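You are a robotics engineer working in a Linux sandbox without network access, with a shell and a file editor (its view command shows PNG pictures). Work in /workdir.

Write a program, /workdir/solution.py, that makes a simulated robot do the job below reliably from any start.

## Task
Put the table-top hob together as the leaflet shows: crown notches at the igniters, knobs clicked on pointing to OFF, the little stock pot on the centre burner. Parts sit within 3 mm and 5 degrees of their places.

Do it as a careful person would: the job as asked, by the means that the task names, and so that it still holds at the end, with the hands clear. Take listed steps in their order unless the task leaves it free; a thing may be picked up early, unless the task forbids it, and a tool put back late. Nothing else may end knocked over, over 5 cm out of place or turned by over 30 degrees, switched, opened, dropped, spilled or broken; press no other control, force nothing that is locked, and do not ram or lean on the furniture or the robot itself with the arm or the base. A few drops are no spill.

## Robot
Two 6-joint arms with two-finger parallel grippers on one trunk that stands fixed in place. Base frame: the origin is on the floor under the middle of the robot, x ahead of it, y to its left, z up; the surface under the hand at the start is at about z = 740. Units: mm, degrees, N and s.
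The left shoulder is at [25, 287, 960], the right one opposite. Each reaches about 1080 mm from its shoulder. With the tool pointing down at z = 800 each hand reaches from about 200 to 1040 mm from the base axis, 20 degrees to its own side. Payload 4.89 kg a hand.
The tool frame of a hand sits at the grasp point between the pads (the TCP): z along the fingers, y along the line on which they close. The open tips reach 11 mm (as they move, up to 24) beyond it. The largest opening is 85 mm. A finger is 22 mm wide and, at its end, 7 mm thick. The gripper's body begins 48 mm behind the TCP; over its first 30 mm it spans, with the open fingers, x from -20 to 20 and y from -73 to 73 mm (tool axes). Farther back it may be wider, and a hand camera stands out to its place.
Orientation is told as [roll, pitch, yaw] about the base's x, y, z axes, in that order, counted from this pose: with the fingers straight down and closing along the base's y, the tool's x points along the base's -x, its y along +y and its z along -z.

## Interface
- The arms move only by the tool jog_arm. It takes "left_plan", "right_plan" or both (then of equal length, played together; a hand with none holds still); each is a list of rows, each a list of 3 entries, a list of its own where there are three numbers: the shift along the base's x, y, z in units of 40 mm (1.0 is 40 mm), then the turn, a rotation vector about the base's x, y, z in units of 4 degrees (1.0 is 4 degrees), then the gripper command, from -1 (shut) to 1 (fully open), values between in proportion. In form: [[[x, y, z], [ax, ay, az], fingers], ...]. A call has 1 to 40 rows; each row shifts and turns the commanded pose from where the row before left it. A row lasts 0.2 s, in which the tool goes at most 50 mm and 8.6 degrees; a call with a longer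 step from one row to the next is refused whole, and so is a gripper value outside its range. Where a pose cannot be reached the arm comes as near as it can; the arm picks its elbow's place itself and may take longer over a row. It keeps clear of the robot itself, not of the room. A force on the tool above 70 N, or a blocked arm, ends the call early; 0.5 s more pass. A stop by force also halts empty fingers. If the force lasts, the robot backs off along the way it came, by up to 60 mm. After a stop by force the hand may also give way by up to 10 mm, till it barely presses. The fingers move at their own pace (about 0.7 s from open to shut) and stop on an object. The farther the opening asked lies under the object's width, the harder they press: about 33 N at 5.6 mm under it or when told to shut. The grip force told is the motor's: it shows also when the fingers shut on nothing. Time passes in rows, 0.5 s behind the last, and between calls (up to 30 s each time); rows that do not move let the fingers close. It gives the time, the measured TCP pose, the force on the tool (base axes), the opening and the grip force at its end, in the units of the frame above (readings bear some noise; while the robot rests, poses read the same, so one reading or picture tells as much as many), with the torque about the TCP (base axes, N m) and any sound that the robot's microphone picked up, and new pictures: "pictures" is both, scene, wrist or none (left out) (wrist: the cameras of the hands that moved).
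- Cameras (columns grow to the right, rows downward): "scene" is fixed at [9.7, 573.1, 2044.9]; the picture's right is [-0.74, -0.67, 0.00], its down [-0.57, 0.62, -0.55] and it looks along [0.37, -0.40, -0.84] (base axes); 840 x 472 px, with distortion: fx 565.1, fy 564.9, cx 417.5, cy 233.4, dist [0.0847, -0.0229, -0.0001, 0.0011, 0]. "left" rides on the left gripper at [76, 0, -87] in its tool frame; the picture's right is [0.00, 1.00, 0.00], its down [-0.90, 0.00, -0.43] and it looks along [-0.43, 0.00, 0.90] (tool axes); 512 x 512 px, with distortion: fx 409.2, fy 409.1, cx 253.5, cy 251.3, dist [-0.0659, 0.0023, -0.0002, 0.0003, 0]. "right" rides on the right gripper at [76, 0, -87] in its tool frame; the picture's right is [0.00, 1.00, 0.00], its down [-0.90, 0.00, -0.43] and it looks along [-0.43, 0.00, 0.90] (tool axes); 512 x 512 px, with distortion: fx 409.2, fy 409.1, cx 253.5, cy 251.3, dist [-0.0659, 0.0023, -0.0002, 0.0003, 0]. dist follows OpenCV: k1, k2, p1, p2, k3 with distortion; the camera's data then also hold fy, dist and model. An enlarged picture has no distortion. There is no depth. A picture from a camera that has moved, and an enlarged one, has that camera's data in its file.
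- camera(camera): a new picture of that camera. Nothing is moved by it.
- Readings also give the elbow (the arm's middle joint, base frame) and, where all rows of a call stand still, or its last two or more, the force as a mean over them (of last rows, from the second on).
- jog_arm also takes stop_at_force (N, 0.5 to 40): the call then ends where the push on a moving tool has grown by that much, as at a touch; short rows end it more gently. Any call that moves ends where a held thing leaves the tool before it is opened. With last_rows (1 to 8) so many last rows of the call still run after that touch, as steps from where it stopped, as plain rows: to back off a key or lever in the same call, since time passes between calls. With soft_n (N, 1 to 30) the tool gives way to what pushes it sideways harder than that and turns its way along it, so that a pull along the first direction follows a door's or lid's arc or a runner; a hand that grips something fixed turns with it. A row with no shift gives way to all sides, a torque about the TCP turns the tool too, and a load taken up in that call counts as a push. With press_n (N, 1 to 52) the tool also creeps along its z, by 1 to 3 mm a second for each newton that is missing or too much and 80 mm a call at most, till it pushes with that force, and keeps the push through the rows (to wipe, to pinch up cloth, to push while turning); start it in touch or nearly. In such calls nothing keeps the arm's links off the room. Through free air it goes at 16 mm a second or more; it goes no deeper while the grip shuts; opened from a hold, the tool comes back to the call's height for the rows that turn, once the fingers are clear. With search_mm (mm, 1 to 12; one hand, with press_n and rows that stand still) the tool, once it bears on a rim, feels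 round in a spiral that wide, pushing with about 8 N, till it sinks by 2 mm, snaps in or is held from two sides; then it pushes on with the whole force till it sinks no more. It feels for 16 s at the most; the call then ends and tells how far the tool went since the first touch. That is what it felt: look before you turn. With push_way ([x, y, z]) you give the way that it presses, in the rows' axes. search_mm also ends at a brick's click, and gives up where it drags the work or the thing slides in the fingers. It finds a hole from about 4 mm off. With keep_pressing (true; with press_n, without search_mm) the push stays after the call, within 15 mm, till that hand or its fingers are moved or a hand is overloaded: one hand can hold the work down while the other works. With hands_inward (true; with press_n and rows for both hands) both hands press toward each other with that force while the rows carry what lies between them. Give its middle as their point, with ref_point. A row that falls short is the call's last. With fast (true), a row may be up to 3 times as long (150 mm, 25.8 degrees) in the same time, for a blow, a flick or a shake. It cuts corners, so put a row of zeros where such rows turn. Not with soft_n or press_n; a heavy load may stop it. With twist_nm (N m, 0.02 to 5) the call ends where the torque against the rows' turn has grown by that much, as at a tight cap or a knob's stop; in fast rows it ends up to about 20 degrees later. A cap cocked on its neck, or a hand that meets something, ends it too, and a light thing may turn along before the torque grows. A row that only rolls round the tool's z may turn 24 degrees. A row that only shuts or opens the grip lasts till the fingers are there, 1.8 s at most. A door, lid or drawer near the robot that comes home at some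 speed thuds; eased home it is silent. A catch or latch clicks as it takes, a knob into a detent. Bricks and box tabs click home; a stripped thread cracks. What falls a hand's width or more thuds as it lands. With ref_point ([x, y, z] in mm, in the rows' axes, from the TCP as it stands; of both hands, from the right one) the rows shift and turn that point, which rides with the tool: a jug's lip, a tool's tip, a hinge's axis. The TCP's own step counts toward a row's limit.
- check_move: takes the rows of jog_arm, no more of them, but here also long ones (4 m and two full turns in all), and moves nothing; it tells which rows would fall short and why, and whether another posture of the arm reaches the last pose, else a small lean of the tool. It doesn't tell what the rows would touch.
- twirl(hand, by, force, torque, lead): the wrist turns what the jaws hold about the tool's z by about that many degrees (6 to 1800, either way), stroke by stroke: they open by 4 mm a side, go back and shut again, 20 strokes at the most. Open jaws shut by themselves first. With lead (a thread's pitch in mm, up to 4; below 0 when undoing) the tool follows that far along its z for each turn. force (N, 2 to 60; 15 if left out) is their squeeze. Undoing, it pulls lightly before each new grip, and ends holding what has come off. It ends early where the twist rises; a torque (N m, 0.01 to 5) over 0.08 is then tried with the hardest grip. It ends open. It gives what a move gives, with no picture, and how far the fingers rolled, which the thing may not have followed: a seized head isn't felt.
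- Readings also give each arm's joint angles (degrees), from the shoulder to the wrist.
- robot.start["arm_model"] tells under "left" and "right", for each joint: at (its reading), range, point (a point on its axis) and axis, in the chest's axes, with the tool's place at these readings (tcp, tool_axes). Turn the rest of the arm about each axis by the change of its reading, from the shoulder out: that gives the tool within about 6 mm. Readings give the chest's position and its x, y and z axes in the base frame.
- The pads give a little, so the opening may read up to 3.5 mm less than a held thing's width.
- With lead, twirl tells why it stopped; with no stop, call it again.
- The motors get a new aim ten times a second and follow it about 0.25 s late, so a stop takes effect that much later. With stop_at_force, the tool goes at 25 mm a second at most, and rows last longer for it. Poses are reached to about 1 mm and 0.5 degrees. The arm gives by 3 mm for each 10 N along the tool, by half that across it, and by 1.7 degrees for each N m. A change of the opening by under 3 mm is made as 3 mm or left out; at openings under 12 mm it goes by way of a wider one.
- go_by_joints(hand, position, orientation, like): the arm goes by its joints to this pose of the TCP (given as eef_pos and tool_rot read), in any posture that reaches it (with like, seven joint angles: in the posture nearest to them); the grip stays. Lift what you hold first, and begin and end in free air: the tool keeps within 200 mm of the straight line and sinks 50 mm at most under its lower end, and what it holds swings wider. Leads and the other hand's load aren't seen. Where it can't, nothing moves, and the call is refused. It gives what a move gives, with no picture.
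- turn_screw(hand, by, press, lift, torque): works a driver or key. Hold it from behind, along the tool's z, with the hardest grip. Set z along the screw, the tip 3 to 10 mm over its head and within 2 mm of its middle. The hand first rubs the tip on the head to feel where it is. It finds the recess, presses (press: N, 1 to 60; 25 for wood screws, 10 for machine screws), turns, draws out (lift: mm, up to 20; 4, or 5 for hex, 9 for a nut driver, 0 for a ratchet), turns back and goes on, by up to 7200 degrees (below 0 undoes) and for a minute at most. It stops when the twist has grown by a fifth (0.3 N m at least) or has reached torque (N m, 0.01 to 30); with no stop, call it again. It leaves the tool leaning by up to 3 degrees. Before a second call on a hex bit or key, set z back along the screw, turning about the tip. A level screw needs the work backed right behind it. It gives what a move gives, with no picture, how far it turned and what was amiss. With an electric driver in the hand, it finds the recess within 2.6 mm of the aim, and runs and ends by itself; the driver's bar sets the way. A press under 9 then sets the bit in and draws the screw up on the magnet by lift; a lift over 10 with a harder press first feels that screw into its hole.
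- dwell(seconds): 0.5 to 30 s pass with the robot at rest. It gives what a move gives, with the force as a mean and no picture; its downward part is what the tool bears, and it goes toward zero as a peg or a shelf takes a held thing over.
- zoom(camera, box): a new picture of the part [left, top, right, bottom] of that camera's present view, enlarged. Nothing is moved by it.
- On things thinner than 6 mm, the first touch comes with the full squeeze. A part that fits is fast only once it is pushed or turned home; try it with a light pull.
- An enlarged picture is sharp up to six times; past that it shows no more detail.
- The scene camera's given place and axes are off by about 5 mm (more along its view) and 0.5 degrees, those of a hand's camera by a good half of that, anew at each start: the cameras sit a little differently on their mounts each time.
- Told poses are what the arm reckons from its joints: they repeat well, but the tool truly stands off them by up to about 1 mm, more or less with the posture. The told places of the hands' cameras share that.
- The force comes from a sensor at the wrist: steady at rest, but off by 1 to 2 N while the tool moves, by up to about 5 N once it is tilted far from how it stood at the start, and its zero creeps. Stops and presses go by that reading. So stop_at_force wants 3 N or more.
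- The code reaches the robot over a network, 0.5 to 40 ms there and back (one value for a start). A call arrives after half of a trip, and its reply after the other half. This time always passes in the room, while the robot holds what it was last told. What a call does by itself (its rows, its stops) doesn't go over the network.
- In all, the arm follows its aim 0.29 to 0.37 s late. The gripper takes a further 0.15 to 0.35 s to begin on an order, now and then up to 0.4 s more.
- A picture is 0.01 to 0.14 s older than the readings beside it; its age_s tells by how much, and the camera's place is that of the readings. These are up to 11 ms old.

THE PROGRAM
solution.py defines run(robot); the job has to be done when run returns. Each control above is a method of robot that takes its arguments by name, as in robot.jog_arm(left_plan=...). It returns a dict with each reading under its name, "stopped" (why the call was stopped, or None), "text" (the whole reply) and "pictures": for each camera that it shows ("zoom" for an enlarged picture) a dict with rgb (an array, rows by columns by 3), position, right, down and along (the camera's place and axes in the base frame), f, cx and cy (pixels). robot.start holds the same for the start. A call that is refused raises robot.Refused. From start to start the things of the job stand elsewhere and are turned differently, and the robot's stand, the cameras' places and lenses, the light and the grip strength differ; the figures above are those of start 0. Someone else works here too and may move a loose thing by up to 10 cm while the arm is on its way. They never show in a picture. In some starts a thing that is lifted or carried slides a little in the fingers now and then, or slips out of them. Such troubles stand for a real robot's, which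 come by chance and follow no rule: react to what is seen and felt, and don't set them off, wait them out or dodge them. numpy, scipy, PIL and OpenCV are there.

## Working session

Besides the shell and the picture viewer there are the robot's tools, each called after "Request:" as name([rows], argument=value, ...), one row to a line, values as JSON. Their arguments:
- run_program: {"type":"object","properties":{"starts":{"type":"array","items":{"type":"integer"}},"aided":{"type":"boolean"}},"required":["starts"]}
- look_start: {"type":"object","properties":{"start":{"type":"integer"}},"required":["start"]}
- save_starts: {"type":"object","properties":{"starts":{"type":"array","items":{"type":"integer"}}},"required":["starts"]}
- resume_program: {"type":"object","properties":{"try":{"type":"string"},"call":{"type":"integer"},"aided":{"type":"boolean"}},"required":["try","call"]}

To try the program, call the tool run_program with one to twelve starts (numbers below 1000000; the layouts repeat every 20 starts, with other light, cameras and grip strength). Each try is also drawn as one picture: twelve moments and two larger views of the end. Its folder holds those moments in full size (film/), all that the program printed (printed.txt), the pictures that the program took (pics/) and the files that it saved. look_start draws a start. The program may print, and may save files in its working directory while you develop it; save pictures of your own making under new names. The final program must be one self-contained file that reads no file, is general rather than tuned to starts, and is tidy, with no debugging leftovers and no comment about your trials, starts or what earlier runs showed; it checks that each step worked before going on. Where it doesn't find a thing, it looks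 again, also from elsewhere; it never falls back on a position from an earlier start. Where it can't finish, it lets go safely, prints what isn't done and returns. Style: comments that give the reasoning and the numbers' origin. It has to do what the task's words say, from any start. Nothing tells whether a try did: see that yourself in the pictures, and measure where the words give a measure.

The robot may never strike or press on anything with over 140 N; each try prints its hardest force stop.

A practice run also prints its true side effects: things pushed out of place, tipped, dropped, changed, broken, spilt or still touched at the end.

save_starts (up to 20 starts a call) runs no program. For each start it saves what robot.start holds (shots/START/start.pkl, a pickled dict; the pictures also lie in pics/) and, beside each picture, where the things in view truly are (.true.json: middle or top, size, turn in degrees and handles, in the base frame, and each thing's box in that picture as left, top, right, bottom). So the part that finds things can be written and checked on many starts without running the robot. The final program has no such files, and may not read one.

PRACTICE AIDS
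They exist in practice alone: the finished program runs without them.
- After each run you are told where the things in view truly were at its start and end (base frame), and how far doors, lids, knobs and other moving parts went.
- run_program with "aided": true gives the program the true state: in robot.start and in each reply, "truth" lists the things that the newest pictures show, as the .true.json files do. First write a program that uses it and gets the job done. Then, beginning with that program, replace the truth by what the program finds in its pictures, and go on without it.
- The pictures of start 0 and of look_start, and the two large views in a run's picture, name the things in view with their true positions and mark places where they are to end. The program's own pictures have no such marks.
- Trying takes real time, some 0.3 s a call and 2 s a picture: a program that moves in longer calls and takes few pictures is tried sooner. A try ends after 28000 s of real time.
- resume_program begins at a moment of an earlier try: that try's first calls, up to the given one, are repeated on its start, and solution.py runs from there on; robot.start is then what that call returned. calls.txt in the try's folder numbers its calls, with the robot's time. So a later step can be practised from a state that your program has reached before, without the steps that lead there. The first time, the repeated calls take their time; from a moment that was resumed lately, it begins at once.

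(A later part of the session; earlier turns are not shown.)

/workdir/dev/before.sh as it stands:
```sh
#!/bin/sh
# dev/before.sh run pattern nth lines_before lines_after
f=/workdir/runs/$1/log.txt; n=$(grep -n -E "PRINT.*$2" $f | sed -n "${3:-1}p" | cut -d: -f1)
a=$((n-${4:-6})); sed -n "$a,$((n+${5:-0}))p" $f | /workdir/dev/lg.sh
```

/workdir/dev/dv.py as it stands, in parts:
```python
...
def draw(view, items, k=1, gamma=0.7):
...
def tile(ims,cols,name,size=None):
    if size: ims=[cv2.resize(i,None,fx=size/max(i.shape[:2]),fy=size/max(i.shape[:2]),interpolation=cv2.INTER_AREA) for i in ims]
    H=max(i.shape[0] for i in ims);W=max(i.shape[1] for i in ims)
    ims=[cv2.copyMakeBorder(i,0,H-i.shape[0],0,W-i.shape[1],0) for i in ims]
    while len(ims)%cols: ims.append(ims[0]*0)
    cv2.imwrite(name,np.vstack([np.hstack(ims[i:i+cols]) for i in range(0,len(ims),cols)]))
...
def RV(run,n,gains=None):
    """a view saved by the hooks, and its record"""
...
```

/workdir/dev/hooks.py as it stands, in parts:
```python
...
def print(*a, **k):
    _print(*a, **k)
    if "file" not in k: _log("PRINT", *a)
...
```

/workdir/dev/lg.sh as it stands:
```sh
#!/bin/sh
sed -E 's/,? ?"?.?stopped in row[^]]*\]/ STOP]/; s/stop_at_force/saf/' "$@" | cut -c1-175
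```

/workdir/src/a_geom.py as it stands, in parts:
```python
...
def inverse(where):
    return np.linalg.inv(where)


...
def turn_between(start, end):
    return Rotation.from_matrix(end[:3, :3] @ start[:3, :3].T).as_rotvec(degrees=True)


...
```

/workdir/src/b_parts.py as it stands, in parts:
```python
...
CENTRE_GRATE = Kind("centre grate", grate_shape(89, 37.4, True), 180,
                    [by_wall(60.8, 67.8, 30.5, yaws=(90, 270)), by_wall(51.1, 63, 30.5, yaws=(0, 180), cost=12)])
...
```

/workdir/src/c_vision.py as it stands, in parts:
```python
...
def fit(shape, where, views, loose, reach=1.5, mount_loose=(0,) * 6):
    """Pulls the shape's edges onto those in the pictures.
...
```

```bash
cd /workdir && sh dev/before.sh 027_start66 "middle grate" 1 32 40
```

```text
[387 750s] PLAN left grate -> left grate left [236.64  23.06 -54.42] y0.2 t0.1 grip [-66.2    0.    48.46] y-90.0 t0.0 turn 0 merit 18.1 cpu 0.2
[389 757s]   fit take [389] [236.82  23.57 -53.93] y0.1 t0.1 d [0.18 0.51 0.49] [ 0.1 -0.  -0. ] s0.73
[390 761s]   jog left 13 {'saf': 6} [170.67  24.1    8.59] y-89.7 t0.3 F [-0.2, 0.1, 0.3] w 75.1 []
[391 763s]   jog left 7 {'saf': 6} [170.58  22.71  -5.42] y-90.2 t0.5 F [0.4, 0.1, 0.4] w 75.1 []
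[392 765s]   jog left 2 {} [170.38  22.81  -5.52] y-90.2 t0.5 F [-0.6, 0.1, 2.0] w 63.7 []
[394 767s]   fit <genexpr> [394] [236.28  22.95 -24.06] y-0.2 t0.2 d [-0.5  -0.69 -0.36] [ 0.   0.4 -0.3] s0.69
[394 767s]   fit <genexpr> [394] [236.2   22.74 -24.41] y-0.3 t0.5 d [0.64 0.08 1.62] [ 0.  -1.3 -0.4] s0.67
[394 767s]   held [  0.14  65.84 -48.91] y90.0 t0.6 moved [ 0.69 -0.49 -0.35] [-0.4  0.  -0.3]
[396 776s]   jog left 6 {'saf': 10} [-67.12 166.92  76.63] y-89.7 t0.5 F [0.0, 0.5, -4.2] w 63.7 []
[397 776s]   fit <genexpr> [397] [ -1.11 167.96  28.81] y0.6 t0.3 d [-0.19  0.48  0.61] [ 0.1 -0.4  0.3] s0.72
[397 776s]   fit <genexpr> [397] [ -1.34 167.31  28.1 ] y0.3 t0.2 d [-0.43  0.83  0.9 ] [ 0.2  0.  -0. ] s0.74
[397 776s]   held [ -0.34  65.66 -48.31] y90.3 t0.2 moved [-0.48 -0.18  0.6 ] [0.4 0.2 0.3]
[398 776s]   fit sight_seat [398] [ -1.27 168.26   0.31] y0.2 t0.1 d [-0.37  0.4   0.27] [-0. -0. -0.] s0.72
[400 780s]   jog left 7 {'saf': 10} [-67.23 168.32  76.33] y-90.2 t0.1 F [0.5, 0.4, -4.2] w 63.7 []
[401 782s]   jog left 5 {'saf': 6} [-66.72 167.73  67.53] y-90.2 t0.1 F [0.0, 0.9, -3.8] w 63.7 []
[402 784s]   jog left 5 {'saf': 6} [-67.52 167.74  60.73] y-90.2 t0.5 F [0.0, 0.3, -4.4] w 63.7 []
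[402 784s]   goal [-67.02 167.87  48.5 ] y-90.1 t0.2 now off [-0.5  -0.12 12.23] [-0.1 -0.4 -0. ]
[403 786s]   jog left 11 {'saf': 4} [-67.42 167.55  48.83] y-90.2 t0.5 F [-0.2, 0.2, -3.3] w 63.7 [ STOP]
[403 786s]   SUNK left grate off [-0.4  -0.32  0.33] [ 0.1 -0.2 -0. ]
[404 788s]   jog left 2 {} [-66.62 167.25  48.73] y-90.2 t0.2 F [0.1, 0.5, 0.6] w 70.5 []
[409 800s]   refine side grate [407, 409] [ -1.48 168.01   0.89] y0.1 t0.3 -> [ -0.6 168.1   0.1] y0.1 t0.4 s0.80 e671
[409 800s] RESULT left grate [0.37 0.3  0.08] y0.0 t0.1 s0.84 None
[409 800s] PLAN middle grate -> middle grate right [ 237.57 -174.3   -53.74] y0.0 t0.1 grip [-67.8   -6.39  50.79] y90.0 t20.0 turn 0 merit 13.4 cpu 1.2
[412 815s]   jog right 13 {'saf': 10} [ 170.84 -200.64   54.  ] y89.9 t20.0 F [1.3, 0.2, 0.2] w 72.0 []
[413 815s]   fit take [413] [ 237.2  -174.8   -53.73] y-0.1 t0.2 d [-0.37 -0.5   0.01] [-0.2 -0.1 -0.2] s0.83
[414 818s]   jog right 13 {'saf': 6} [ 168.52 -186.21    9.91] y89.9 t20.0 F [0.7, -0.3, 0.0] w 72.0 []
[415 820s]   jog right 7 {'saf': 6} [ 169.41 -180.39   -2.99] y90.0 t19.7 F [0.9, 0.2, 0.0] w 72.0 []
[416 823s]   jog right 2 {} [ 169.31 -180.7    -2.79] y90.0 t19.4 F [1.2, -0.2, 0.0] w 60.8 []
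[418 825s]   fit <genexpr> [418] [ 235.49 -174.62  -24.85] y0.3 t0.7 d [-1.66  0.01 -0.2 ] [-0.3  0.2  0.6] s0.33
[418 825s]   fit <genexpr> [418] [ 233.53 -171.49  -33.63] y0.9 t5.8 d [-0.85 -0.67 -0.42] [-0.3  0.7 -0.2] s0.33
[420 829s]   jog right 13 {'saf': 4} [ 169.   -180.82   20.81] y90.0 t19.8 F [1.0, -0.1, -4.9] w 60.1 [ STOP]
[421 830s]   jog right 2 {} [ 169.   -180.62   21.01] y90.0 t19.6 F [0.4, 0.0, -0.3] w 66.3 []
[423 834s] PRINT middle grate: it can't be made out in the fingers
[423 834s] SURVEY [ 237. -175.   -7.] (150.0, 420, 0) ['centre grate']
[423 834s]   survey hitch no hand can look there
[423 834s] SURVEY [  0. 400. -54.] (220, 420, 0) ['centre grate']
[426 844s]   cand centre grate [-84.59 234.72  15.38] y-5.2 t20.0 c0.40
[426 844s]   cand centre grate [  5.52 194.97   0.38] y-15.2 t30.0 c0.40
[426 844s]   cand centre grate [-79.92 369.79 -53.51] y-0.2 t10.0 c0.39
[431 864s]   refine centre grate [427, 431] [-84.59 234.72  15.38] y-5.2 t20.0 -> [-76.8  220.22  12.7 ] y-4.2 t17.5 s0.14 e-118
[431 864s]   refine centre grate [427, 431] [-82.04 220.83 -19.1 ] y-5.2 t20.0 -> [-77.4  213.66 -19.8 ] y-4.4 t11.9 s0.13 e-150
[432 864s]   refine centre grate [428, 432] [  5.52 194.97   0.38] y-15.2 t30.0 -> [  7.1  199.48  -1.66] y-14.2 t26.9 s0.12 e-136
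[432 864s]   refine centre grate [428, 432] [  9.37 194.55  -8.39] y-15.2 t30.0 -> [  1.9  190.6  -18.68] y-13.0 t35.9 s0.12 e-140
[433 864s]   refine centre grate [429, 433] [-79.92 369.79 -53.51] y-0.2 t10.0 -> [-79.96 373.98 -66.37] y0.2 t5.0 s0.18 e-150
[433 864s]   refine centre grate [429, 433] [-82.85 373.21 -75.48] y-0.2 t10.0 -> [-78.96 372.56 -60.75] y-0.1 t2.1 s0.16 e-190
[433 864s] SURVEY [250. 400. -54.] (220, 420, 0) ['centre grate']
[435 885s]   cand centre grate [215.53 194.88 -23.56] y-0.2 t30.0 c0.64
[435 885s]   cand centre grate [ 45.09 364.45 -38.47] y4.8 t30.1 c0.48
[435 885s]   cand centre grate [135.47 219.7  -47.56] y4.8 t30.1 c0.50
[440 901s]   refine centre grate [436, 440] [215.53 194.88 -23.56] y-0.2 t30.0 -> [230.04 192.81 -40.07] y4.5 t21.9 s0.22 e-38
[440 901s]   refine centre grate [436, 440] [217.42 190.2  -35.37] y-0.2 t30.0 -> [225.89 189.15 -39.21] y0.8 t20.9 s0.23 e-23
[441 901s]   refine centre grate [437, 441] [ 45.09 364.45 -38.47] y4.8 t30.1 -> [ 45.17 364.47 -35.69] y5.9 t35.0 s0.20 e-55
[441 901s]   refine centre grate [437, 441] [ 43.32 360.02 -32.49] y4.8 t30.1 -> [ 45.1  361.54 -32.06] y4.2 t31.2 s0.20 e-57
[442 901s]   refine centre grate [438, 442] [135.47 219.7  -47.56] y4.8 t30.1 -> [133.09 219.52 -54.94] y4.5 t29.9 s0.22 e-28
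[442 901s]   refine centre grate [438, 442] [141.47 211.25 -82.56] y4.8 t30.1 -> [138.29 204.94 -95.49] y2.3 t23.4 s0.21 e-41
[442 901s] SURVEY [240. 100. -54.] (220, 420, 0) ['centre grate']
[444 920s]   cand centre grate [ 345.56 -114.73  -47.77] y14.8 t30.0 c0.48
[444 920s]   cand centre grate [ 235.57 -120.03  -38.81] y9.8 t30.1 c0.56
[444 920s]   cand centre grate [375.22  10.32 -17.66] y88.1 t0.1 c0.45
[449 934s]   refine centre grate [445, 449] [ 345.56 -114.73  -47.77] y14.8 t30.0 -> [ 341.51 -112.69  -44.4 ] y13.9 t30.6 s0.20 e-68
[449 934s]   refine centre grate [445, 449] [326.84 -99.7  -25.4 ] y14.8 t30.0 -> [ 342.2  -114.23  -40.13] y13.5 t33.0 s0.20 e-71
[450 934s]   refine centre grate [446, 450] [ 235.57 -120.03  -38.81] y9.8 t30.1 -> [ 221.22 -122.17  -24.86] y12.3 t22.9 s0.24 e-9
[450 934s]   refine centre grate [446, 450] [ 249.34 -140.65  -68.13] y9.8 t30.1 -> [ 252.3  -146.91  -80.29] y11.8 t25.6 s0.27 e29
[451 934s]   refine centre grate [447, 451] [375.22  10.32 -17.66] y88.1 t0.1 -> [389.87   7.18  -1.42] y83.1 t4.0 s0.21 e-59
[451 934s]   refine centre grate [447, 451] [388.01   5.98 -25.49] y88.1 t0.1 -> [398.29   6.15  -8.84] y84.8 t4.5 s0.21 e-61
[451 934s] SURVEY [ 260. -300.  -54.] (220, 420, 0) ['centre grate']
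[451 934s]   survey hitch no hand can look there
[451 934s] SURVEY [ -20. -430.  -54.] (220, 420, 0) ['centre grate']
[454 964s]   cand centre grate [ -75.13 -385.17  -24.14] y0.1 t0.1 c0.44
[454 964s]   cand centre grate [ -95.52 -240.25   14.98] y4.8 t20.0 c0.44
[454 964s]   cand centre grate [  54.88 -384.8   -54.09] y88.1 t0.1 c0.41
[459 983s]   refine centre grate [455, 459] [ -75.13 -385.17  -24.14] y0.1 t0.1 -> [ -76.03 -376.67  -34.35] y-0.1 t3.5 s0.18 e-119
[459 983s]   refine centre grate [455, 459] [ -77.05 -381.26  -55.83] y0.1 t0.1 -> [ -80.93 -367.27  -64.  ] y0.1 t7.6 s0.18 e-121
```

```bash
cd /workdir && grep -n -B7 "PRINT.*stopped in row" runs/027_start65/log.txt | sh dev/lg.sh | cut -c1-165
```

```text
254-[265 446s]   jog right 2 {} [  22.86 -426.39  -20.6 ] y99.8 t0.5 F [0.6, -0.4, -0.1] w 42.3 []
255-[267 448s]   fit <genexpr> [267] [  22.21 -426.91  -23.74] y69.8 t0.4 d [-0.18  0.06  0.08] [-0. -0.  0.] s0.68
256-[267 448s]   fit <genexpr> [267] [  22.28 -426.94  -23.7 ] y69.8 t0.5 d [ 0.69  0.49 -1.89] [-0.3 -0.1  0. ] s0.68
257-[267 448s]   held [ -0.29   0.65 -33.14] y-30.0 t0.1 moved [-0.12  0.14  0.08] [-0.  0.  0.]
258-[267 448s]   route [array([  22., -427.,  -24.]), array([ -95., -299.,  -24.]), array([-95., 182., -24.]), array([ 25., 182.,  32.])]
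259-[268 455s]   jog right 40 {} [-95.74  -6.84  62.98] y51.8 t0.6 F [-0.2, -0.7, -0.1] w 0.0 [ STOP]
260-[269 456s]   jog right 2 {} [-95.64  -7.04  62.98] y51.8 t0.5 F [0.1, -0.5, -0.2] w 5.9 []
261:[270 459s] PRINT small crown: stopped in row 27 (right hand): the held thing left the tool; the commanded pose is now the measured one
--
365-[364 659s]   jog right 19 {'saf': 10} [  70.01 -527.79   20.66] y-14.7 t0.2 F [0.8, -0.9, -0.5] w 58.8 []
366-[365 659s]   fit take [365] [  69.37 -527.31  -62.83] y0.2 t0.1 d [-0.01  0.38 -0.22] [-0. -0.  0.] s0.81
367-[366 662s]   jog right 13 {'saf': 6} [  69.27 -527.24  -25.24] y-14.7 t0.2 F [0.3, -0.4, -0.2] w 58.8 []
368-[367 664s]   jog right 7 {'saf': 6} [  69.36 -527.35  -39.94] y-14.7 t0.5 F [0.4, -0.6, -0.3] w 58.8 []
369-[368 665s]   jog right 2 {} [  69.36 -527.25  -39.74] y-14.7 t0.5 F [0.6, -0.2, -0.3] w 47.6 []
370-[369 667s]   jog right 7 {} [  69.59 -526.92  -10.04] y-14.7 t0.4 F [0.1, -0.8, -1.2] w 19.6 [ STOP]
371-[370 669s]   jog right 2 {} [  69.69 -527.02  -10.24] y-14.7 t0.4 F [0.2, -0.8, -0.8] w 25.9 []
372:[371 671s] PRINT small cover: stopped in row 7 (right hand): the held thing left the tool; the commanded pose is now the measured one
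--
437-[428 789s]   jog right 7 {'saf': 6} [ 304.99 -174.65   -3.71] y89.8 t0.3 F [0.6, -0.9, 0.1] w 72.4 []
438-[429 791s]   jog right 2 {} [ 304.99 -174.65   -3.71] y89.9 t0.6 F [0.2, -1.2, -0.1] w 60.5 []
439-[431 793s]   fit <genexpr> [431] [ 235.67 -174.43  -23.37] y0.3 t2.0 d [-0.15  0.51 -0.55] [0.4 1.1 0.4] s0.23
440-[431 793s]   fit <genexpr> [431] [ 242.3  -180.68  -29.76] y-0.5 t7.3 d [ 0.81  0.75 -0.88] [ 0.7  0.2 -0.4] s0.46
441-[431 793s]   held [ -6.37  62.05 -56.15] y-90.2 t7.5 moved [-5.68 -6.53 -6.95] [-7.8  1.3 -0.3]
442-[432 795s]   jog right 25 {} [ 305.05 -174.78   61.99] y89.8 t0.2 F [0.4, -0.7, -0.7] w 35.7 [ STOP]
443-[433 797s]   jog right 2 {} [ 304.95 -174.78   62.09] y89.9 t0.1 F [0.2, -0.4, 0.0] w 42.3 []
444:[434 799s] PRINT middle grate: stopped in row 3 (right hand): the held thing left the tool; the commanded pose is now the measured one
--
459-[447 839s]   jog right 7 {'saf': 6} [ 299.39 -173.85   -4.21] y-90.6 t0.4 F [0.6, -0.8, 0.0] w 72.4 []
460-[448 841s]   jog right 2 {} [ 299.49 -173.75   -4.11] y-90.6 t0.6 F [-1.0, -0.9, 1.4] w 60.5 []
461-[450 844s]   fit <genexpr> [450] [ 233.44 -173.61  -24.3 ] y-0.6 t0.1 d [ 1.92  0.22 -0.67] [-0.1 -0.2 -0.2] s0.72
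462-[450 844s]   fit <genexpr> [450] [ 233.82 -174.49  -25.73] y-0.7 t0.7 d [-0.19  0.58  2.56] [ 1.6  3.4 -0.3] s0.72
463-[450 844s]   held [  0.44 -66.56 -49.77] y90.0 t0.4 moved [-0.23  1.91 -0.68] [ 0.2 -0.1 -0.2]
464-[451 847s]   jog right 25 {} [ 297.68 -173.15  103.89] y-90.6 t0.2 F [0.2, -0.3, -0.4] w 28.3 [ STOP]
465-[452 850s]   jog right 2 {} [ 297.88 -172.25  103.89] y-90.6 t0.2 F [-0.2, -0.5, 0.0] w 33.9 []
466:[453 852s] PRINT middle grate: stopped in row 8 (right hand): the held thing left the tool; the commanded pose is now the measured one
--
501-[486 941s] PLAN right grate -> right grate left [236.66 196.92 -55.13] y0.0 t0.1 grip [66.2  -0.   48.46] y-90.0 t0.0 turn 0 merit 18.4 cpu 0.3
502-[488 945s]   fit take [488] [235.58 197.   -54.94] y-0.2 t0.4 d [-1.08  0.08  0.19] [ 0.4 -0.2 -0.2] s0.80
503-[489 949s]   jog left 13 {'saf': 6} [302.17 196.86   7.42] y-89.9 t0.3 F [0.0, -0.8, -0.1] w 75.2 []
504-[490 951s]   jog left 7 {'saf': 6} [301.46 196.05  -5.28] y-89.9 t0.9 F [0.0, -1.1, 0.1] w 75.2 []
505-[491 953s]   jog left 2 {} [301.46 196.05  -6.38] y-89.9 t1.0 F [-0.7, -0.3, -0.3] w 63.7 []
506-[492 955s]   jog left 7 {} [301.19 195.78  24.52] y-89.9 t0.8 F [0.1, -0.6, -0.8] w 18.5 [ STOP]
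507-[493 956s]   jog left 2 {} [301.19 195.78  24.42] y-89.9 t0.7 F [-0.6, -1.0, -1.0] w 24.1 []
508:[494 959s] PRINT right grate: stopped in row 7 (left hand): the held thing left the tool; the commanded pose is now the measured one
--
547-[532 1059s]   jog right 2 {} [ -64.12 -449.59  -30.2 ] y0.2 t0.3 F [0.4, -0.9, -0.5] w 44.4 []
548-[534 1061s]   fit <genexpr> [534] [ -65.35 -449.14  -22.87] y0.1 t0.2 d [-0.25 -0.01  0.25] [0. 0. 0.] s0.74
549-[534 1061s]   fit <genexpr> [534] [ -65.17 -449.17  -23.09] y0.1 t0.3 d [-0.07 -0.04  0.03] [-0.2 -0.3  0. ] s0.72
550-[534 1061s]   held [ -1.01   0.44 -22.57] y-0.1 t0.4 moved [-0.25 -0.01  0.26] [ 0. -0.  0.]
551-[534 1061s]   route [array([ -65., -449.,  -23.]), array([-135., -292.,  -23.]), array([-135.,  173.,  -23.]), array([-135.,  173.,   28.])]
552-[535 1065s]   jog right 39 {} [ -96.85 -376.77   29.75] y3.9 t0.3 F [1.1, 0.0, -0.1] w 33.6 [ STOP]
553-[536 1066s]   jog right 2 {} [ -96.85 -376.77   29.75] y3.9 t0.2 F [0.6, -0.4, -0.5] w 39.5 []
554:[537 1068s] PRINT left bezel: stopped in row 6 (right hand): the held thing left the tool; the commanded pose is now the measured one
--
613-[578 1158s]   jog left 2 {} [ -73.75 -428.21  -29.52] y-74.7 t0.2 F [0.1, -0.9, -0.3] w 45.8 []
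614-[580 1160s]   fit <genexpr> [580] [ -73.52 -428.3   -23.92] y0.0 t0.1 d [-0.35  0.2  -0.3 ] [-0.  0.  0.] s0.67
615-[580 1160s]   fit <genexpr> [580] [ -73.55 -428.22  -23.81] y0.0 t0.2 d [-0.11 -0.68 -1.19] [-0.1  0.2 -0. ] s0.67
616-[580 1160s]   held [  0.21   0.01 -24.01] y74.8 t0.2 moved [-0.29 -0.28 -0.3 ] [ 0.  0. -0.]
617-[580 1160s]   route [array([ -74., -428.,  -24.]), array([-137., -292.,  -24.]), array([-137.,   -6.,  -24.]), array([-136.,   -6.,   28.])]
618-[581 1163s]   jog left 33 {} [ -99.17 -372.79   17.45] y-68.4 t0.1 F [0.5, -0.8, -0.9] w 10.5 [ STOP]
619-[582 1165s]   jog left 2 {} [ -99.17 -372.69   17.75] y-68.4 t0.1 F [0.3, -1.4, -0.7] w 16.8 []
620:[583 1167s] PRINT middle bezel: stopped in row 6 (left hand): the held thing left the tool; the commanded pose is now the measured one
```

```bash
cd /workdir && cat dev/dv.py dev/st.py; grep -h "PLAN middle grate" runs/*_start6/log.txt runs/*_start26/log.txt runs/*_start46/log.txt runs/027_start66/log.txt | cut -c1-170; echo; grep -h "PLAN.*grate" runs/0[12]*/log.txt | grep -v " t0.0 turn" | cut -c1-170 | sort -k3 | awk '{$1="";$2=""; print}' | head -40
```

```text
import sys,glob,pickle,os,json
exec(''.join(open(f).read() for f in sorted(glob.glob('/workdir/src/*.py'))))
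from scipy.optimize import least_squares
np.set_printoptions(precision=2,suppress=True,linewidth=160)
def shots(run): return pickle.load(open(glob.glob(f'/workdir/runs/{run:03d}_*/shots.pkl')[0],'rb'))
def draw(view, items, k=1, gamma=0.7):
    im=(255*np.minimum(view.rgb/255,1)**gamma).astype(np.uint8)[...,::-1].copy()
    im=cv2.resize(im,None,fx=k,fy=k,interpolation=cv2.INTER_CUBIC)
    im[cv2.resize(view.blocked,None,fx=k,fy=k,interpolation=cv2.INTER_NEAREST)>0]//=2
    for shape,where in items:
        i,p,n=view.edges_of(shape,where)
        if not len(i): continue
        o,s=view.crossings(p,n,3); hit=(s*(np.abs(o)<1.3)).max(1)
        for q,h in zip(p,hit):
            cv2.circle(im,tuple(np.round(((q+.5)*k-.5)*8).astype(int)),8,(0,255,0) if h>.4 else (255,0,255),-1,cv2.LINE_AA,3)
    return im
def tile(ims,cols,name,size=None):
    if size: ims=[cv2.resize(i,None,fx=size/max(i.shape[:2]),fy=size/max(i.shape[:2]),interpolation=cv2.INTER_AREA) for i in ims]
    H=max(i.shape[0] for i in ims);W=max(i.shape[1] for i in ims)
    ims=[cv2.copyMakeBorder(i,0,H-i.shape[0],0,W-i.shape[1],0) for i in ims]
    while len(ims)%cols: ims.append(ims[0]*0)
    cv2.imwrite(name,np.vstack([np.hstack(ims[i:i+cols]) for i in range(0,len(ims),cols)]))
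def locate(shape,where,view,r=6,zs=(0,),step=0.7):
    sh=grid(span(r,step),span(r,step),zs); sc=scan(shape,view,[where],sh,step)[0]
    return shifted(where,sh[sc.argmax()])
def bundle(build, x0, prior, groups, sig=(3,2,1.5,1,1,0.8)):
    """build(x)-> list per view of (view, shape, where, camera pose)"""
    x=np.array(x0,float)
    for s in sig:
        obs=[]
        for v,sh,w,cam in build(x):
            v.pose=cam
            i,p,n=v.edges_of(sh,w); o,st=v.crossings(p,n,3*s+1)
            wt=st*np.exp(-.5*(o/s)**2); wt/=wt.sum(1,keepdims=True)+.15
            obs.append((i,p,n,(wt*o).sum(1)/(wt.sum(1)+1e-9),np.sqrt(wt.sum(1))))
        def res(x):
            r=[(((v.project(apply(w,sh.points[i]),cam)-p)*n).sum(1)-o)*wt for (v,sh,w,cam),(i,p,n,o,wt) in zip(build(x),obs)]
            return np.concatenate(r+[(x-x0)/prior])
        r0=res(x); J=np.array([(res(x+1e-3*e)-r0)/1e-3 for e in np.eye(len(x))]).T
        x=x-np.linalg.lstsq(J,r0,rcond=None)[0]
    return x, np.sqrt(np.mean(res(x)**2)), np.sqrt(np.diag(np.linalg.inv(J.T@J)))
def load(run,start): return pickle.load(open(f'/workdir/runs/{run:03d}_start{start}/shots.pkl','rb'))
def VV(S,k):
    p=S[k]; return View(p,S['mount_'+p['hand']],p['blocked'].copy())
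SETS=[(8,0),(8,12)]+[(9,s) for s in (21,23,26,28,30,33,38,39)]
def plane(v,W,o,eu,ev,ur,vr,k,tick=5):
    """rectify onto plane; u to the right, v up"""
    us=np.arange(ur[0],ur[1],1/k); vs=np.arange(vr[1],vr[0],-1/k)
    P=np.array(o,float)+us[None,:,None]*np.array(eu,float)+vs[:,None,None]*np.array(ev,float)
    im=cv2.remap(v.rgb,v.project(apply(W,P)).astype(np.float32),None,cv2.INTER_LINEAR); im=(255*(im/255)**.6).astype(np.uint8)[...,::-1].copy(); ov=im.copy()
    if not tick: return im
    for t in np.arange(np.ceil(ur[0]/tick)*tick,ur[1],tick):
        c=int(round((t-ur[0])*k)); cv2.line(ov,(c,0),(c,9999),(255,255,0),1); cv2.putText(im,f'{t:.0f}',(c+1,len(vs)-3),0,.33,(0,0,255),1)
    for t in np.arange(np.ceil(vr[0]/tick)*tick,vr[1],tick):
        c=int(round((vr[1]-t)*k)); cv2.line(ov,(0,c),(9999,c),(255,255,0),1); cv2.putText(im,f'{t:.0f}',(1,c-2),0,.33,(0,0,255),1)
    return cv2.addWeighted(im,.8,ov,.2,0)
import re
TRUTH={}
for l in open('/workdir/all_truth.txt'):
    if l.startswith('=='): _s=int(l.split()[1]); TRUTH[_s]=[]; continue
    m=re.match(r'\s+(.*?) \[(.*?)\] \[(.*?)\] (\S+)(.*)',l)
    n=m[1].replace('burner ','').replace('knob bezel','bezel').replace('little stock ','').replace('ringed ','').replace('brass control ','')
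    c=np.array(eval(m[2]),float); c[2]-=eval(m[3])[2]/2
    TRUTH[_s].append((n,c,float(m[4])+90))
KINDS=[v for v in list(globals().values()) if isinstance(v,Kind)]
@functools.cache
def GAINS(d,side):
    ns=[int(os.path.basename(f)[:-4]) for f in glob.glob(d+'/v/*.pkl')]
    V=[v for v in (RV(d,n,np.ones(3)) for n in ns if 3<n<36) if v.r['side']==side]
    hob=pickle.load(open(glob.glob(d+'/state/*.pkl')[0],'rb'))['hob']
    return STEEL/np.median(np.vstack([v.colours(apply(hob,grid(span(90,10),span(230,10),[0]))) for v in V]),0)
def RV(run,n,gains=None):
    """a view saved by the hooks, and its record"""
    d=run if os.path.isdir(str(run)) else glob.glob(f'/workdir/runs/{run}*')[0]
    r=pickle.load(open(f'{d}/v/{n}.pkl','rb')); t=r['told']
    v=View(dict(rgb=cv2.imread(f'{d}/v/{n}.png')[...,::-1],f=r['f'],cx=r['centre'][0],cy=r['centre'][1],right=t[:3,0],down=t[:3,1],along=t[:3,2],position=t[:3,3]),r['mount'],gains if gains is not None else r['gains'] if 'gains' in r else GAINS(d,r['side']))
    for ranges in hand_boxes(r['opening'])[0]: v.cover(apply(r['at'],grid(*ranges)))
    v.r=r
    return v
exec(open('/workdir/dev/dv.py').read())
import base64,time
def state(run,n=None):
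    d=glob.glob(f'/workdir/runs/{run}')[0]
    if n is None: n=max(int(os.path.basename(f)[:-4]) for f in glob.glob(d+'/state/*.pkl'))
    S=pickle.load(open(f'{d}/state/{n}.pkl','rb'))
    class R: start=dict(pickle.load(open('/workdir/shots/0/start.pkl','rb')),**S['start'])
    b=Bench(R); b.hob=S['hob']
    b.mishaps=[(b.arms[m[0]=='right'],m[1]) for m in S['mishaps'] if isinstance(m,tuple)]
    for a,(m,h,o) in zip(b.arms,S['arms']): a.mount,a.hob,a.order=m,h,o
    K={s.kind.name:s.kind for s in b.seats}
    for n,at,s,d in S['things']: b.things.append(Thing(K[n],at,s,b.hob)); b.things[-1].doubted=d
    for s,i in zip(b.seats,S['seats']): s.thing=None if i is None else b.things[i]
    b.trays=[Shape().slab(c,TABLE+TRAY+1) for c in S['trays']]
    return b
def hp(b,w): d=inverse(b.hob)@w; return f'{d[:3,3].round(1)} y{yaw_of(d):.0f} t{tilt_of(d):.1f}'
[410 705s] PLAN middle grate -> middle grate right [ 237.57 -174.32  -53.76] y-0.0 t0.1 grip [-52.21   0.    57.27] y0.0 t10.0 turn 0 merit 17.0 cpu 0.6
[465 759s] PLAN middle grate -> middle grate right [ 237.12 -174.78  -52.02] y-0.1 t0.3 grip [-67.8   -6.39  50.79] y90.0 t20.0 turn 0 merit 13.1 cpu 0.6
[528 906s] NOPLAN middle grate ['[ 215.74 -171.57  -53.6 ] y-0.3 t0.3'] cpu 0.6
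[537 915s] PLAN middle grate -> middle grate right [ 245.81 -171.99  -51.93] y-0.6 t0.3 grip [-67.8   -6.39  50.79] y-90.0 t20.0 turn 0 merit 10.3 cpu 0.7
[409 800s] PLAN middle grate -> middle grate right [ 237.57 -174.3   -53.74] y0.0 t0.1 grip [-67.8   -6.39  50.79] y90.0 t20.0 turn 0 merit 13.4 cpu 1.2
[481 1071s] PLAN middle grate -> middle grate right [ 235.36 -173.76  -53.84] y0.3 t0.1 grip [-67.8   -6.39  50.79] y-90.0 t20.0 turn 0 merit 10.1 cpu 1.3
[550 1344s] PLAN middle grate -> middle grate right [ 237.74 -172.99  -54.62] y0.4 t0.1 grip [-67.8   -6.39  50.79] y90.0 t20.0 turn 0 merit 5.4 cpu 1.5
[619 1608s] PLAN middle grate -> middle grate right [ 243.83 -170.47  -54.66] y0.6 t0.1 grip [ -7.09 -63.    52.71] y0.0 t20.0 turn 0 merit 2.6 cpu 1.9
[688 1876s] PLAN middle grate -> middle grate right [ 245.99 -167.38  -54.47] y-0.0 t0.1 grip [-67.8   -6.39  50.79] y-90.0 t20.0 turn 0 merit 2.6 cpu 1.8
[757 2141s] PLAN middle grate -> middle grate right [ 250.22 -165.73  -54.5 ] y-0.4 t0.1 grip [-67.8   -6.39  50.79] y90.0 t20.0 turn 0 merit -2.6 cpu 2.1
[828 2408s] PLAN middle grate -> middle grate right [ 248.5  -165.27  -54.28] y-0.2 t0.1 grip [ -7.09 -63.    52.71] y0.0 t20.0 turn 0 merit -3.4 cpu 2.0
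[897 2650s] PLAN middle grate -> middle grate right [ 251.34 -161.21  -54.3 ] y-0.3 t0.1 grip [-67.8   -9.34  50.67] y-90.0 t30.0 turn 0 merit -7.9 cpu 2.0

  NOPLAN middle grate ['[ 215.74 -171.57 -53.6 ] y-0.3 t0.3'] cpu 0.6
  NOPLAN right grate ['[230.43 21.72 -52.74] y0.2 t0.3'] cpu 0.7
  PLAN middle grate -> middle grate left [ 237.62 -174.69 -54. ] y-0.0 t0.2 grip [-52.21 0. 57.27] y0.0 t10.0 turn 0 merit 14.1 cpu 0.6
  PLAN middle grate -> middle grate right [ 235.36 -173.76 -53.84] y0.3 t0.1 grip [-67.8 -6.39 50.79] y-90.0 t20.0 turn 0 merit 10.1 cpu 1.3
  PLAN middle grate -> middle grate right [ 237.12 -174.78 -52.02] y-0.1 t0.3 grip [-67.8 -6.39 50.79] y90.0 t20.0 turn 0 merit 13.1 cpu 0.6
  PLAN middle grate -> middle grate right [ 237.57 -174.3 -53.74] y0.0 t0.1 grip [-67.8 -6.39 50.79] y90.0 t20.0 turn 0 merit 13.4 cpu 1.2
  PLAN middle grate -> middle grate right [ 237.57 -174.32 -53.76] y-0.0 t0.1 grip [-52.21 0. 57.27] y0.0 t10.0 turn 0 merit 17.0 cpu 0.6
  PLAN middle grate -> middle grate right [ 237.74 -172.99 -54.62] y0.4 t0.1 grip [-67.8 -6.39 50.79] y90.0 t20.0 turn 0 merit 5.4 cpu 1.5
  PLAN middle grate -> middle grate right [ 243.83 -170.47 -54.66] y0.6 t0.1 grip [ -7.09 -63. 52.71] y0.0 t20.0 turn 0 merit 2.6 cpu 1.9
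  PLAN middle grate -> middle grate right [ 245.81 -171.99 -51.93] y-0.6 t0.3 grip [-67.8 -6.39 50.79] y-90.0 t20.0 turn 0 merit 10.3 cpu 0.7
  PLAN middle grate -> middle grate right [ 245.99 -167.38 -54.47] y-0.0 t0.1 grip [-67.8 -6.39 50.79] y-90.0 t20.0 turn 0 merit 2.6 cpu 1.8
  PLAN middle grate -> middle grate right [ 248.5 -165.27 -54.28] y-0.2 t0.1 grip [ -7.09 -63. 52.71] y0.0 t20.0 turn 0 merit -3.4 cpu 2.0
  PLAN middle grate -> middle grate right [ 250.22 -165.73 -54.5 ] y-0.4 t0.1 grip [-67.8 -6.39 50.79] y90.0 t20.0 turn 0 merit -2.6 cpu 2.1
  PLAN middle grate -> middle grate right [ 251.34 -161.21 -54.3 ] y-0.3 t0.1 grip [-67.8 -9.34 50.67] y-90.0 t30.0 turn 0 merit -7.9 cpu 2.0
  PLAN right grate -> right grate left [237.25 21.53 -53.67] y0.1 t0.1 grip [-49.21 0. 57.27] y0.0 t10.0 turn 0 merit 17.1 cpu 0.8grep: runs/*_start26/log.txt: No such file or directory
```

View /workdir/runs/027_start66/v/418.png

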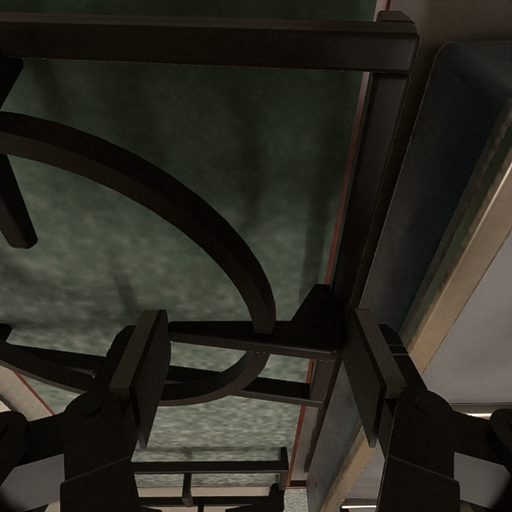

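```bash
cd /workdir && awk -F'[][ ]' '$2>=409 && $2<=945' runs/027_start66/log.txt | grep -vE "cand|refine|SURVEY|survey" | sh dev/lg.sh | cut -c1-150 | sed -n '14,120p'
cat > /tmp/a.py <<'E'
exec(open('/workdir/dev/dv.py').read())
v=RV('027_start66',418); r=v.r
w=r['at']@r['held']
print(inverse(r['hob'])@w, r['hob'][:3,3])
w2,s=fit(CENTRE_GRATE.shape,w,[v],(3,3,3,3,3,3),4); print(s, (inverse(w)@w2)[:3,3], turn_between(w,w2))
tile([draw(v,[(CENTRE_GRATE.shape,w)],1.5,.5),draw(v,[(CENTRE_GRATE.shape,w2)],1.5,.5)],2,'/tmp/a.png')
E
python3 /tmp/a.py
```

```text
[481 1071s] PLAN middle grate -> middle grate right [ 235.36 -173.76  -53.84] y0.3 t0.1 grip [-67.8   -6.39  50.79] y-90.0 t20.0 turn 0 merit 10.1 cpu
[483 1095s]   jog right 11 {'saf': 10} [ 167.84 -201.25   53.7 ] y-89.6 t19.9 F [0.8, 0.4, -0.1] w 72.3 []
[484 1095s]   fit take [484] [ 235.31 -173.18  -53.75] y0.1 t0.3 d [-0.04  0.59  0.09] [-0.3 -0.2 -0.2] s0.76
[485 1099s]   jog right 13 {'saf': 6} [ 167.21 -183.51    9.61] y-90.1 t19.9 F [0.6, -0.3, 0.2] w 72.3 []
[486 1101s]   jog right 7 {'saf': 6} [ 167.51 -179.9    -2.69] y-89.5 t19.8 F [0.4, -0.1, 0.3] w 72.3 []
[487 1103s]   jog right 2 {} [ 167.31 -180.2    -2.59] y-89.5 t19.8 F [-0.7, -0.3, 0.0] w 60.8 []
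[489 1105s]   fit <genexpr> [489] [ 232.55 -172.8   -27.34] y-0.1 t3.2 d [-2.67  0.03 -2.68] [-0.6  3.3 -0.1] s0.31
[489 1105s]   fit <genexpr> [489] [ 228.23 -172.6   -39.  ] y0.6 t8.3 d [-2.63 -0.84 -2.4 ] [ 0.5  2.8 -1.4] s0.75
[489 1105s]   held [ 15.89  60.62 -64.35] y88.8 t21.5 moved [  4.59  -7.08 -13.55] [-8.2  0.4 -2.3]
[490 1107s]   jog right 4 {} [ 167.79 -180.24   43.51] y-89.6 t19.7 F [0.6, -0.1, 0.0] w 14.0 [ STOP]
[491 1109s]   jog right 2 {} [ 167.89 -180.24   43.91] y-89.6 t19.7 F [1.1, 0.0, 0.0] w 19.5 []
[492 1111s] PRINT middle grate: it hangs by its edge
[550 1344s]   FOUND centre grate [ 237.74 -172.99  -54.62] y0.4 t0.1 s0.82
[550 1344s] PLAN middle grate -> middle grate right [ 237.74 -172.99  -54.62] y0.4 t0.1 grip [-67.8   -6.39  50.79] y90.0 t20.0 turn 0 merit 5.4 cpu 1
[552 1365s]   jog right 11 {'saf': 10} [ 169.94 -200.24   52.5 ] y90.5 t20.1 F [0.5, 0.4, 0.1] w 72.0 []
[553 1365s]   fit take [553] [ 237.52 -172.33  -54.19] y0.5 t0.2 d [-0.22  0.66  0.42] [ 0.1 -0.   0.2] s0.80
[554 1368s]   jog right 13 {'saf': 6} [ 170.31 -184.5    10.21] y90.4 t20.1 F [0.6, 0.6, 0.2] w 72.0 []
[555 1370s]   jog right 7 {'saf': 6} [ 170.01 -179.69   -3.58] y90.5 t20.1 F [0.8, -0.1, 0.4] w 72.0 []
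[556 1372s]   jog right 2 {} [ 169.81 -179.89   -3.49] y90.4 t20.0 F [1.9, 0.1, 0.4] w 60.8 []
[558 1374s]   fit <genexpr> [558] [ 235.28 -172.22  -24.7 ] y1.2 t0.8 d [-2.12  0.09 -0.7 ] [-0.5  0.8  0.7] s0.36
[558 1374s]   fit <genexpr> [558] [ 232.93 -182.37  -33.85] y3.1 t13.2 d [-0.51  0.22  0.07] [-0.   0.   0.5] s0.28
[558 1374s]   held [-10.84 -65.71 -50.68] y-89.3 t20.4 moved [-0.17  2.11 -0.69] [1.  0.5 0.4]
[559 1378s]   jog right 25 {} [ 169.88 -179.36   75.22] y90.6 t20.1 F [0.7, 0.7, 0.0] w 3.9 [ STOP]
[560 1379s]   jog right 2 {} [ 169.98 -179.56   75.12] y90.6 t20.2 F [0.6, 0.4, 0.2] w 9.9 []
[561 1382s] PRINT middle grate: stopped in row 4 (right hand): the held thing left the tool; the commanded pose is now the measured one
[619 1608s]   FOUND centre grate [ 243.83 -170.47  -54.66] y0.6 t0.1 s0.85
[619 1608s] PLAN middle grate -> middle grate right [ 243.83 -170.47  -54.66] y0.6 t0.1 grip [ -7.09 -63.    52.71] y0.0 t20.0 turn 0 merit 2.6 cpu 1.
[621 1631s]   jog right 13 {'saf': 10} [ 217.13 -234.32   54.28] y0.7 t20.1 F [0.1, -0.4, 0.6] w 61.9 []
[622 1631s]   fit take [622] [ 243.26 -170.07  -53.83] y0.6 t0.1 d [-0.57  0.41  0.83] [-0. -0. -0.] s0.82
[623 1634s]   jog right 12 {'saf': 6} [ 231.04 -233.05   11.99] y0.5 t20.2 F [-0.2, -0.2, 0.4] w 61.9 []
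[624 1636s]   jog right 7 {'saf': 6} [ 236.84 -232.42   -1.31] y0.6 t19.7 F [-0.5, -0.1, 0.7] w 61.9 []
[625 1638s]   jog right 2 {} [ 237.05 -233.12   -0.91] y0.5 t19.9 F [-1.2, -0.2, 0.7] w 50.4 []
[627 1641s]   fit <genexpr> [627] [ 240.55 -169.42  -23.19] y1.6 t2.0 d [-2.17  0.61  0.86] [1.5 1.  1. ] s0.25
[627 1641s]   fit <genexpr> [627] [ 240.36 -175.7   -32.47] y-0.9 t6.5 d [ 1.46 -1.35 -1.46] [-1.  -0.2  0.5] s0.48
[627 1641s]   held [-16.76  57.36 -59.13] y-0.3 t20.8 moved [-5.12 -5.68 -7.11] [-6.7 -0.2  0.8]
[628 1644s]   jog right 26 {} [ 236.72 -232.78   74.69] y0.6 t20.0 F [-0.1, -0.2, -0.2] w 0.0 [ STOP]
[629 1645s]   jog right 2 {} [ 236.72 -232.78   74.69] y0.6 t20.0 F [0.0, -0.7, 0.0] w 6.0 []
[630 1648s] PRINT middle grate: stopped in row 4 (right hand): the held thing left the tool; the commanded pose is now the measured one
[688 1876s]   FOUND centre grate [ 245.99 -167.38  -54.47] y-0.0 t0.1 s0.86
[688 1876s] PLAN middle grate -> middle grate right [ 245.99 -167.38  -54.47] y-0.0 t0.1 grip [-67.8   -6.39  50.79] y-90.0 t20.0 turn 0 merit 2.6 cpu
[690 1900s]   jog right 11 {'saf': 10} [ 178.43 -194.22   53.31] y-89.8 t19.9 F [1.0, 0.8, 0.9] w 72.3 []
[691 1900s]   fit take [691] [ 245.57 -167.15  -53.9 ] y-0.1 t0.3 d [-0.42  0.23  0.58] [-0.3 -0.2 -0.1] s0.74
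[692 1904s]   jog right 13 {'saf': 6} [ 177.4  -178.19   10.32] y-90.3 t19.7 F [1.2, 0.6, 0.6] w 72.3 []
[693 1906s]   jog right 7 {'saf': 6} [ 177.29 -173.07   -3.68] y-90.4 t19.9 F [0.9, 0.6, 0.8] w 72.3 []
[694 1908s]   jog right 2 {} [ 176.99 -173.47   -3.28] y-90.4 t19.8 F [-0.9, -1.1, 3.3] w 60.8 []
[696 1910s]   fit <genexpr> [696] [ 245.22 -167.92  -24.36] y-0.1 t1.9 d [-1.02 -0.67 -0.69] [-1.6  0.4  0.1] s0.28
[696 1910s]   fit <genexpr> [696] [ 238.91 -167.09  -38.32] y0.1 t7.9 d [-2.99 -1.01 -2.64] [ 0.5  2.6 -1.7] s0.65
[696 1910s]   held [ 15.61  61.47 -63.43] y89.2 t21.2 moved [  4.87  -7.31 -13.82] [-7.9  0.4 -2.5]
[697 1912s]   jog right 4 {} [ 176.88 -173.51   42.52] y-90.4 t19.6 F [0.5, 1.1, 0.3] w 0.0 [ STOP]
[698 1914s]   jog right 2 {} [ 176.78 -173.61   42.42] y-90.4 t19.6 F [0.6, 0.6, 0.5] w 6.0 []
[699 1916s] PRINT middle grate: it hangs by its edge
[757 2141s]   FOUND centre grate [ 250.22 -165.73  -54.5 ] y-0.4 t0.1 s0.86
[757 2141s] PLAN middle grate -> middle grate right [ 250.22 -165.73  -54.5 ] y-0.4 t0.1 grip [-67.8   -6.39  50.79] y90.0 t20.0 turn 0 merit -2.6 cpu
[759 2162s]   jog right 11 {'saf': 10} [ 182.72 -192.31   53.21] y89.7 t20.1 F [1.0, 0.6, 0.8] w 72.0 []
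[760 2162s]   fit take [760] [ 249.55 -165.7   -53.83] y-0.3 t0.1 d [-0.67  0.02  0.67] [-0.1 -0.   0.1] s0.80
[761 2165s]   jog right 13 {'saf': 6} [ 181.39 -175.87   10.02] y89.5 t19.9 F [0.9, 0.4, 0.1] w 72.0 []
[762 2168s]   jog right 7 {'saf': 6} [ 181.69 -172.36   -3.08] y89.5 t19.9 F [1.3, 0.2, 0.8] w 72.0 []
[763 2170s]   jog right 2 {} [ 181.49 -172.76   -2.88] y89.5 t19.9 F [1.2, -0.3, 0.2] w 60.8 []
[765 2173s]   fit <genexpr> [765] [ 249.14 -165.43  -23.36] y0.4 t1.1 d [-1.54 -0.56 -0.67] [-0.8  0.5  0.4] s0.24
[765 2173s]   fit <genexpr> [765] [ 247.09 -161.02  -33.73] y1.5 t6.1 d [ 0.55  0.09 -0.07] [ 0.5 -0.5 -0.5] s0.29
[767 2177s]   jog right 13 {'saf': 4} [ 182.28 -172.88   19.62] y89.3 t20.2 F [2.3, 0.6, -4.6] w 59.5 [ STOP]
[768 2179s]   jog right 2 {} [ 180.98 -172.88   18.32] y89.1 t20.1 F [0.9, 1.0, 0.2] w 65.3 []
[770 2184s] PRINT middle grate: it can't be made out in the fingers
[828 2408s]   FOUND centre grate [ 248.5  -165.27  -54.28] y-0.2 t0.1 s0.86
[828 2408s] PLAN middle grate -> middle grate right [ 248.5  -165.27  -54.28] y-0.2 t0.1 grip [ -7.09 -63.    52.71] y0.0 t20.0 turn 0 merit -3.4 cpu 
[830 2429s]   jog right 13 {'saf': 10} [ 220.91 -227.21   54.39] y-0.2 t19.8 F [-0.1, -0.2, 0.0] w 62.4 []
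[831 2429s]   fit take [831] [ 247.98 -164.96  -53.64] y-0.2 t0.1 d [-0.52  0.31  0.64] [-0. -0.  0.] s0.83
[832 2432s]   jog right 12 {'saf': 6} [ 236.13 -228.53   12.  ] y-0.2 t20.1 F [-0.4, -0.2, 0.1] w 62.4 []
[833 2434s]   jog right 7 {'saf': 6} [ 240.73 -228.31   -0.5 ] y-0.2 t20.1 F [0.0, 0.1, 0.4] w 62.4 []
[834 2436s]   jog right 2 {} [ 240.63 -228.01   -0.3 ] y-0.3 t20.1 F [0.8, 0.4, 0.1] w 50.4 []
[836 2438s]   fit <genexpr> [836] [ 245.22 -165.07  -22.36] y0.9 t1.5 d [-2.48  0.59  1.88] [1.3 0.9 1. ] s0.17
[836 2438s]   fit <genexpr> [836] [ 245.81 -170.95  -33.35] y-1.6 t6.3 d [ 1.6  -0.92 -1.16] [-0.6 -0.3  0.5] s0.43
[836 2438s]   held [-16.62  57.76 -60.48] y-0.3 t20.8 moved [-4.89 -5.28 -7.92] [-6.4 -0.3  0.7]
[837 2441s]   jog right 26 {} [ 240.71 -228.57   70.3 ] y-0.2 t20.0 F [-0.3, 0.1, -0.4] w 22.9 [ STOP]
[838 2443s]   jog right 2 {} [ 240.81 -228.57   70.5 ] y-0.2 t20.0 F [0.0, 0.1, -0.5] w 29.1 []
[839 2445s] PRINT middle grate: stopped in row 4 (right hand): the held thing left the tool; the commanded pose is now the measured one
[897 2650s]   FOUND centre grate [ 251.34 -161.21  -54.3 ] y-0.3 t0.1 s0.86
[897 2650s] PLAN middle grate -> middle grate right [ 251.34 -161.21  -54.3 ] y-0.3 t0.1 grip [-67.8   -9.34  50.67] y-90.0 t30.0 turn 0 merit -7.9 cp
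[899 2673s]   jog right 13 {'saf': 10} [ 183.44 -200.6    48.8 ] y-90.5 t29.9 F [1.8, 0.6, 0.6] w 72.0 []
[900 2673s]   fit take [900] [ 251.14 -160.57  -53.64] y-0.4 t0.2 d [-0.21  0.64  0.66] [-0.2 -0.1 -0.1] s0.77
[901 2677s]   jog right 13 {'saf': 6} [ 183.59 -176.37    8.52] y-90.5 t29.9 F [1.5, 0.5, 0.4] w 72.0 []
[902 2679s]   jog right 7 {'saf': 6} [ 183.28 -169.36   -3.07] y-90.0 t29.9 F [2.0, 0.6, 0.4] w 72.0 []
[903 2681s]   jog right 2 {} [ 183.38 -169.66   -2.87] y-90.1 t29.9 F [2.5, 1.3, 0.0] w 60.8 []
[905 2683s]   fit <genexpr> [905] [ 249.99 -160.67  -23.76] y-0.3 t0.4 d [-0.59  0.21 -0.01] [-0.1  0.4  0.1] s0.78
[905 2683s]   fit <genexpr> [905] [ 250.26 -160.64  -23.97] y-0.7 t0.7 d [-0.33  0.76 -0.63] [ 1.7 -0.1 -0.3] s0.78
[905 2683s]   held [ 17.14  67.21 -48.63] y89.8 t30.2 moved [-0.18 -0.59 -0.11] [-0.4 -0.1 -0.1]
[907 2692s]   jog right 6 {'saf': 10} [-67.67  -9.99  91.38] y-89.7 t30.1 F [1.9, 0.7, -6.6] w 60.8 []
[908 2692s]   fit <genexpr> [908] [-0.36 -0.15 40.7 ] y0.3 t0.2 d [-0.11  0.01 -0.34] [0.2 0.1 0.2] s0.82
[908 2692s]   fit <genexpr> [908] [-0.34 -0.17 40.78] y0.2 t0.0 d [-0.09  1.04 -1.53] [2.1 0.1 0.2] s0.80
[908 2692s]   held [ 17.31  67.1  -48.93] y90.0 t30.0 moved [ 0.16 -0.11 -0.3 ] [-0.2  0.2  0.2]
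[909 2692s]   fit sight_seat [909] [-0.08  0.62  0.05] y0.0 t0.0 d [-0.08  0.62  0.05] [ 0. -0.  0.] s0.84
[911 2697s]   jog right 8 {'saf': 10} [-67.47  -8.68  78.78] y-89.7 t29.8 F [1.8, 0.7, -6.7] w 60.8 []
[912 2697s] INJECTED centre grate [-0.12  0.07 23.82] y-0.2 t0.4
[913 2700s]   jog right 2 {} [-67.46  -9.28  74.68] y-90.3 t30.2 F [2.0, 0.8, 0.6] w 0.0 []
[914 2702s]   jog right 2 {} [-67.46  -9.28  74.68] y-90.3 t30.2 F [1.8, 1.1, 0.8] w 6.0 []
[915 2704s] PRINT middle grate: injected: the held thing left the tool
[925 2726s]   FOUND centre grate [-0.43  1.11 -0.06] y-0.5 t0.1 s0.81
[925 2726s] RESULT middle grate [0.03 0.25 0.  ] y-0.6 t0.1 s0.81 None
[925 2726s] PLAN right grate -> right grate left [236.13 198.38 -53.72] y0.2 t0.1 grip [-66.2    0.    48.46] y-90.0 t0.0 turn 0 merit 12.8 cpu 0.4
[927 2742s]   jog left 8 {'saf': 10} [169.7  197.66  55.13] y-89.9 t0.3 F [0.2, 0.2, 0.6] w 75.1 []
[928 2742s]   fit take [928] [236.21 198.25 -54.01] y0.2 t0.2 d [ 0.08 -0.13 -0.3 ] [ 0.2 -0.  -0.1] s0.72
[929 2745s]   jog left 13 {'saf': 6} [169.72 197.1    7.83] y-89.9 t0.3 F [0.1, 0.3, 0.3] w 75.1 []
[930 2747s]   jog left 7 {'saf': 6} [169.72 198.41  -5.67] y-89.9 t0.3 F [0.2, -0.2, -0.1] w 75.1 []
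[931 2750s]   jog left 2 {} [169.62 198.41  -5.77] y-89.9 t0.1 F [-0.4, 0.2, 0.5] w 63.7 []
[933 2752s]   fit <genexpr> [933] [235.44 197.93 -24.23] y-0.1 t0.3 d [-1.03 -0.2   0.05] [-0.   0.4 -0.2] s0.77
[933 2752s]   fit <genexpr> [933] [235.43 197.9  -24.34] y-0.1 t0.3 d [ 0.18 -0.22  1.25] [-0.  -1.5 -0.2] s0.76
[933 2752s]   held [  0.65  65.54 -48.21] y89.8 t0.4 moved [ 0.2  -1.03  0.05] [-0.4 -0.  -0.2]
[[   1.      0.      0.    237.15]
 [  -0.      1.      0.   -174.64]
 [  -0.     -0.      1.    -24.66]
 [   0.      0.      0.      1.  ]] [739.06 119.64 802.79]
0.3312082290649414 [-2.4   0.33 -1.4 ] [0.12 0.87 0.91]
```

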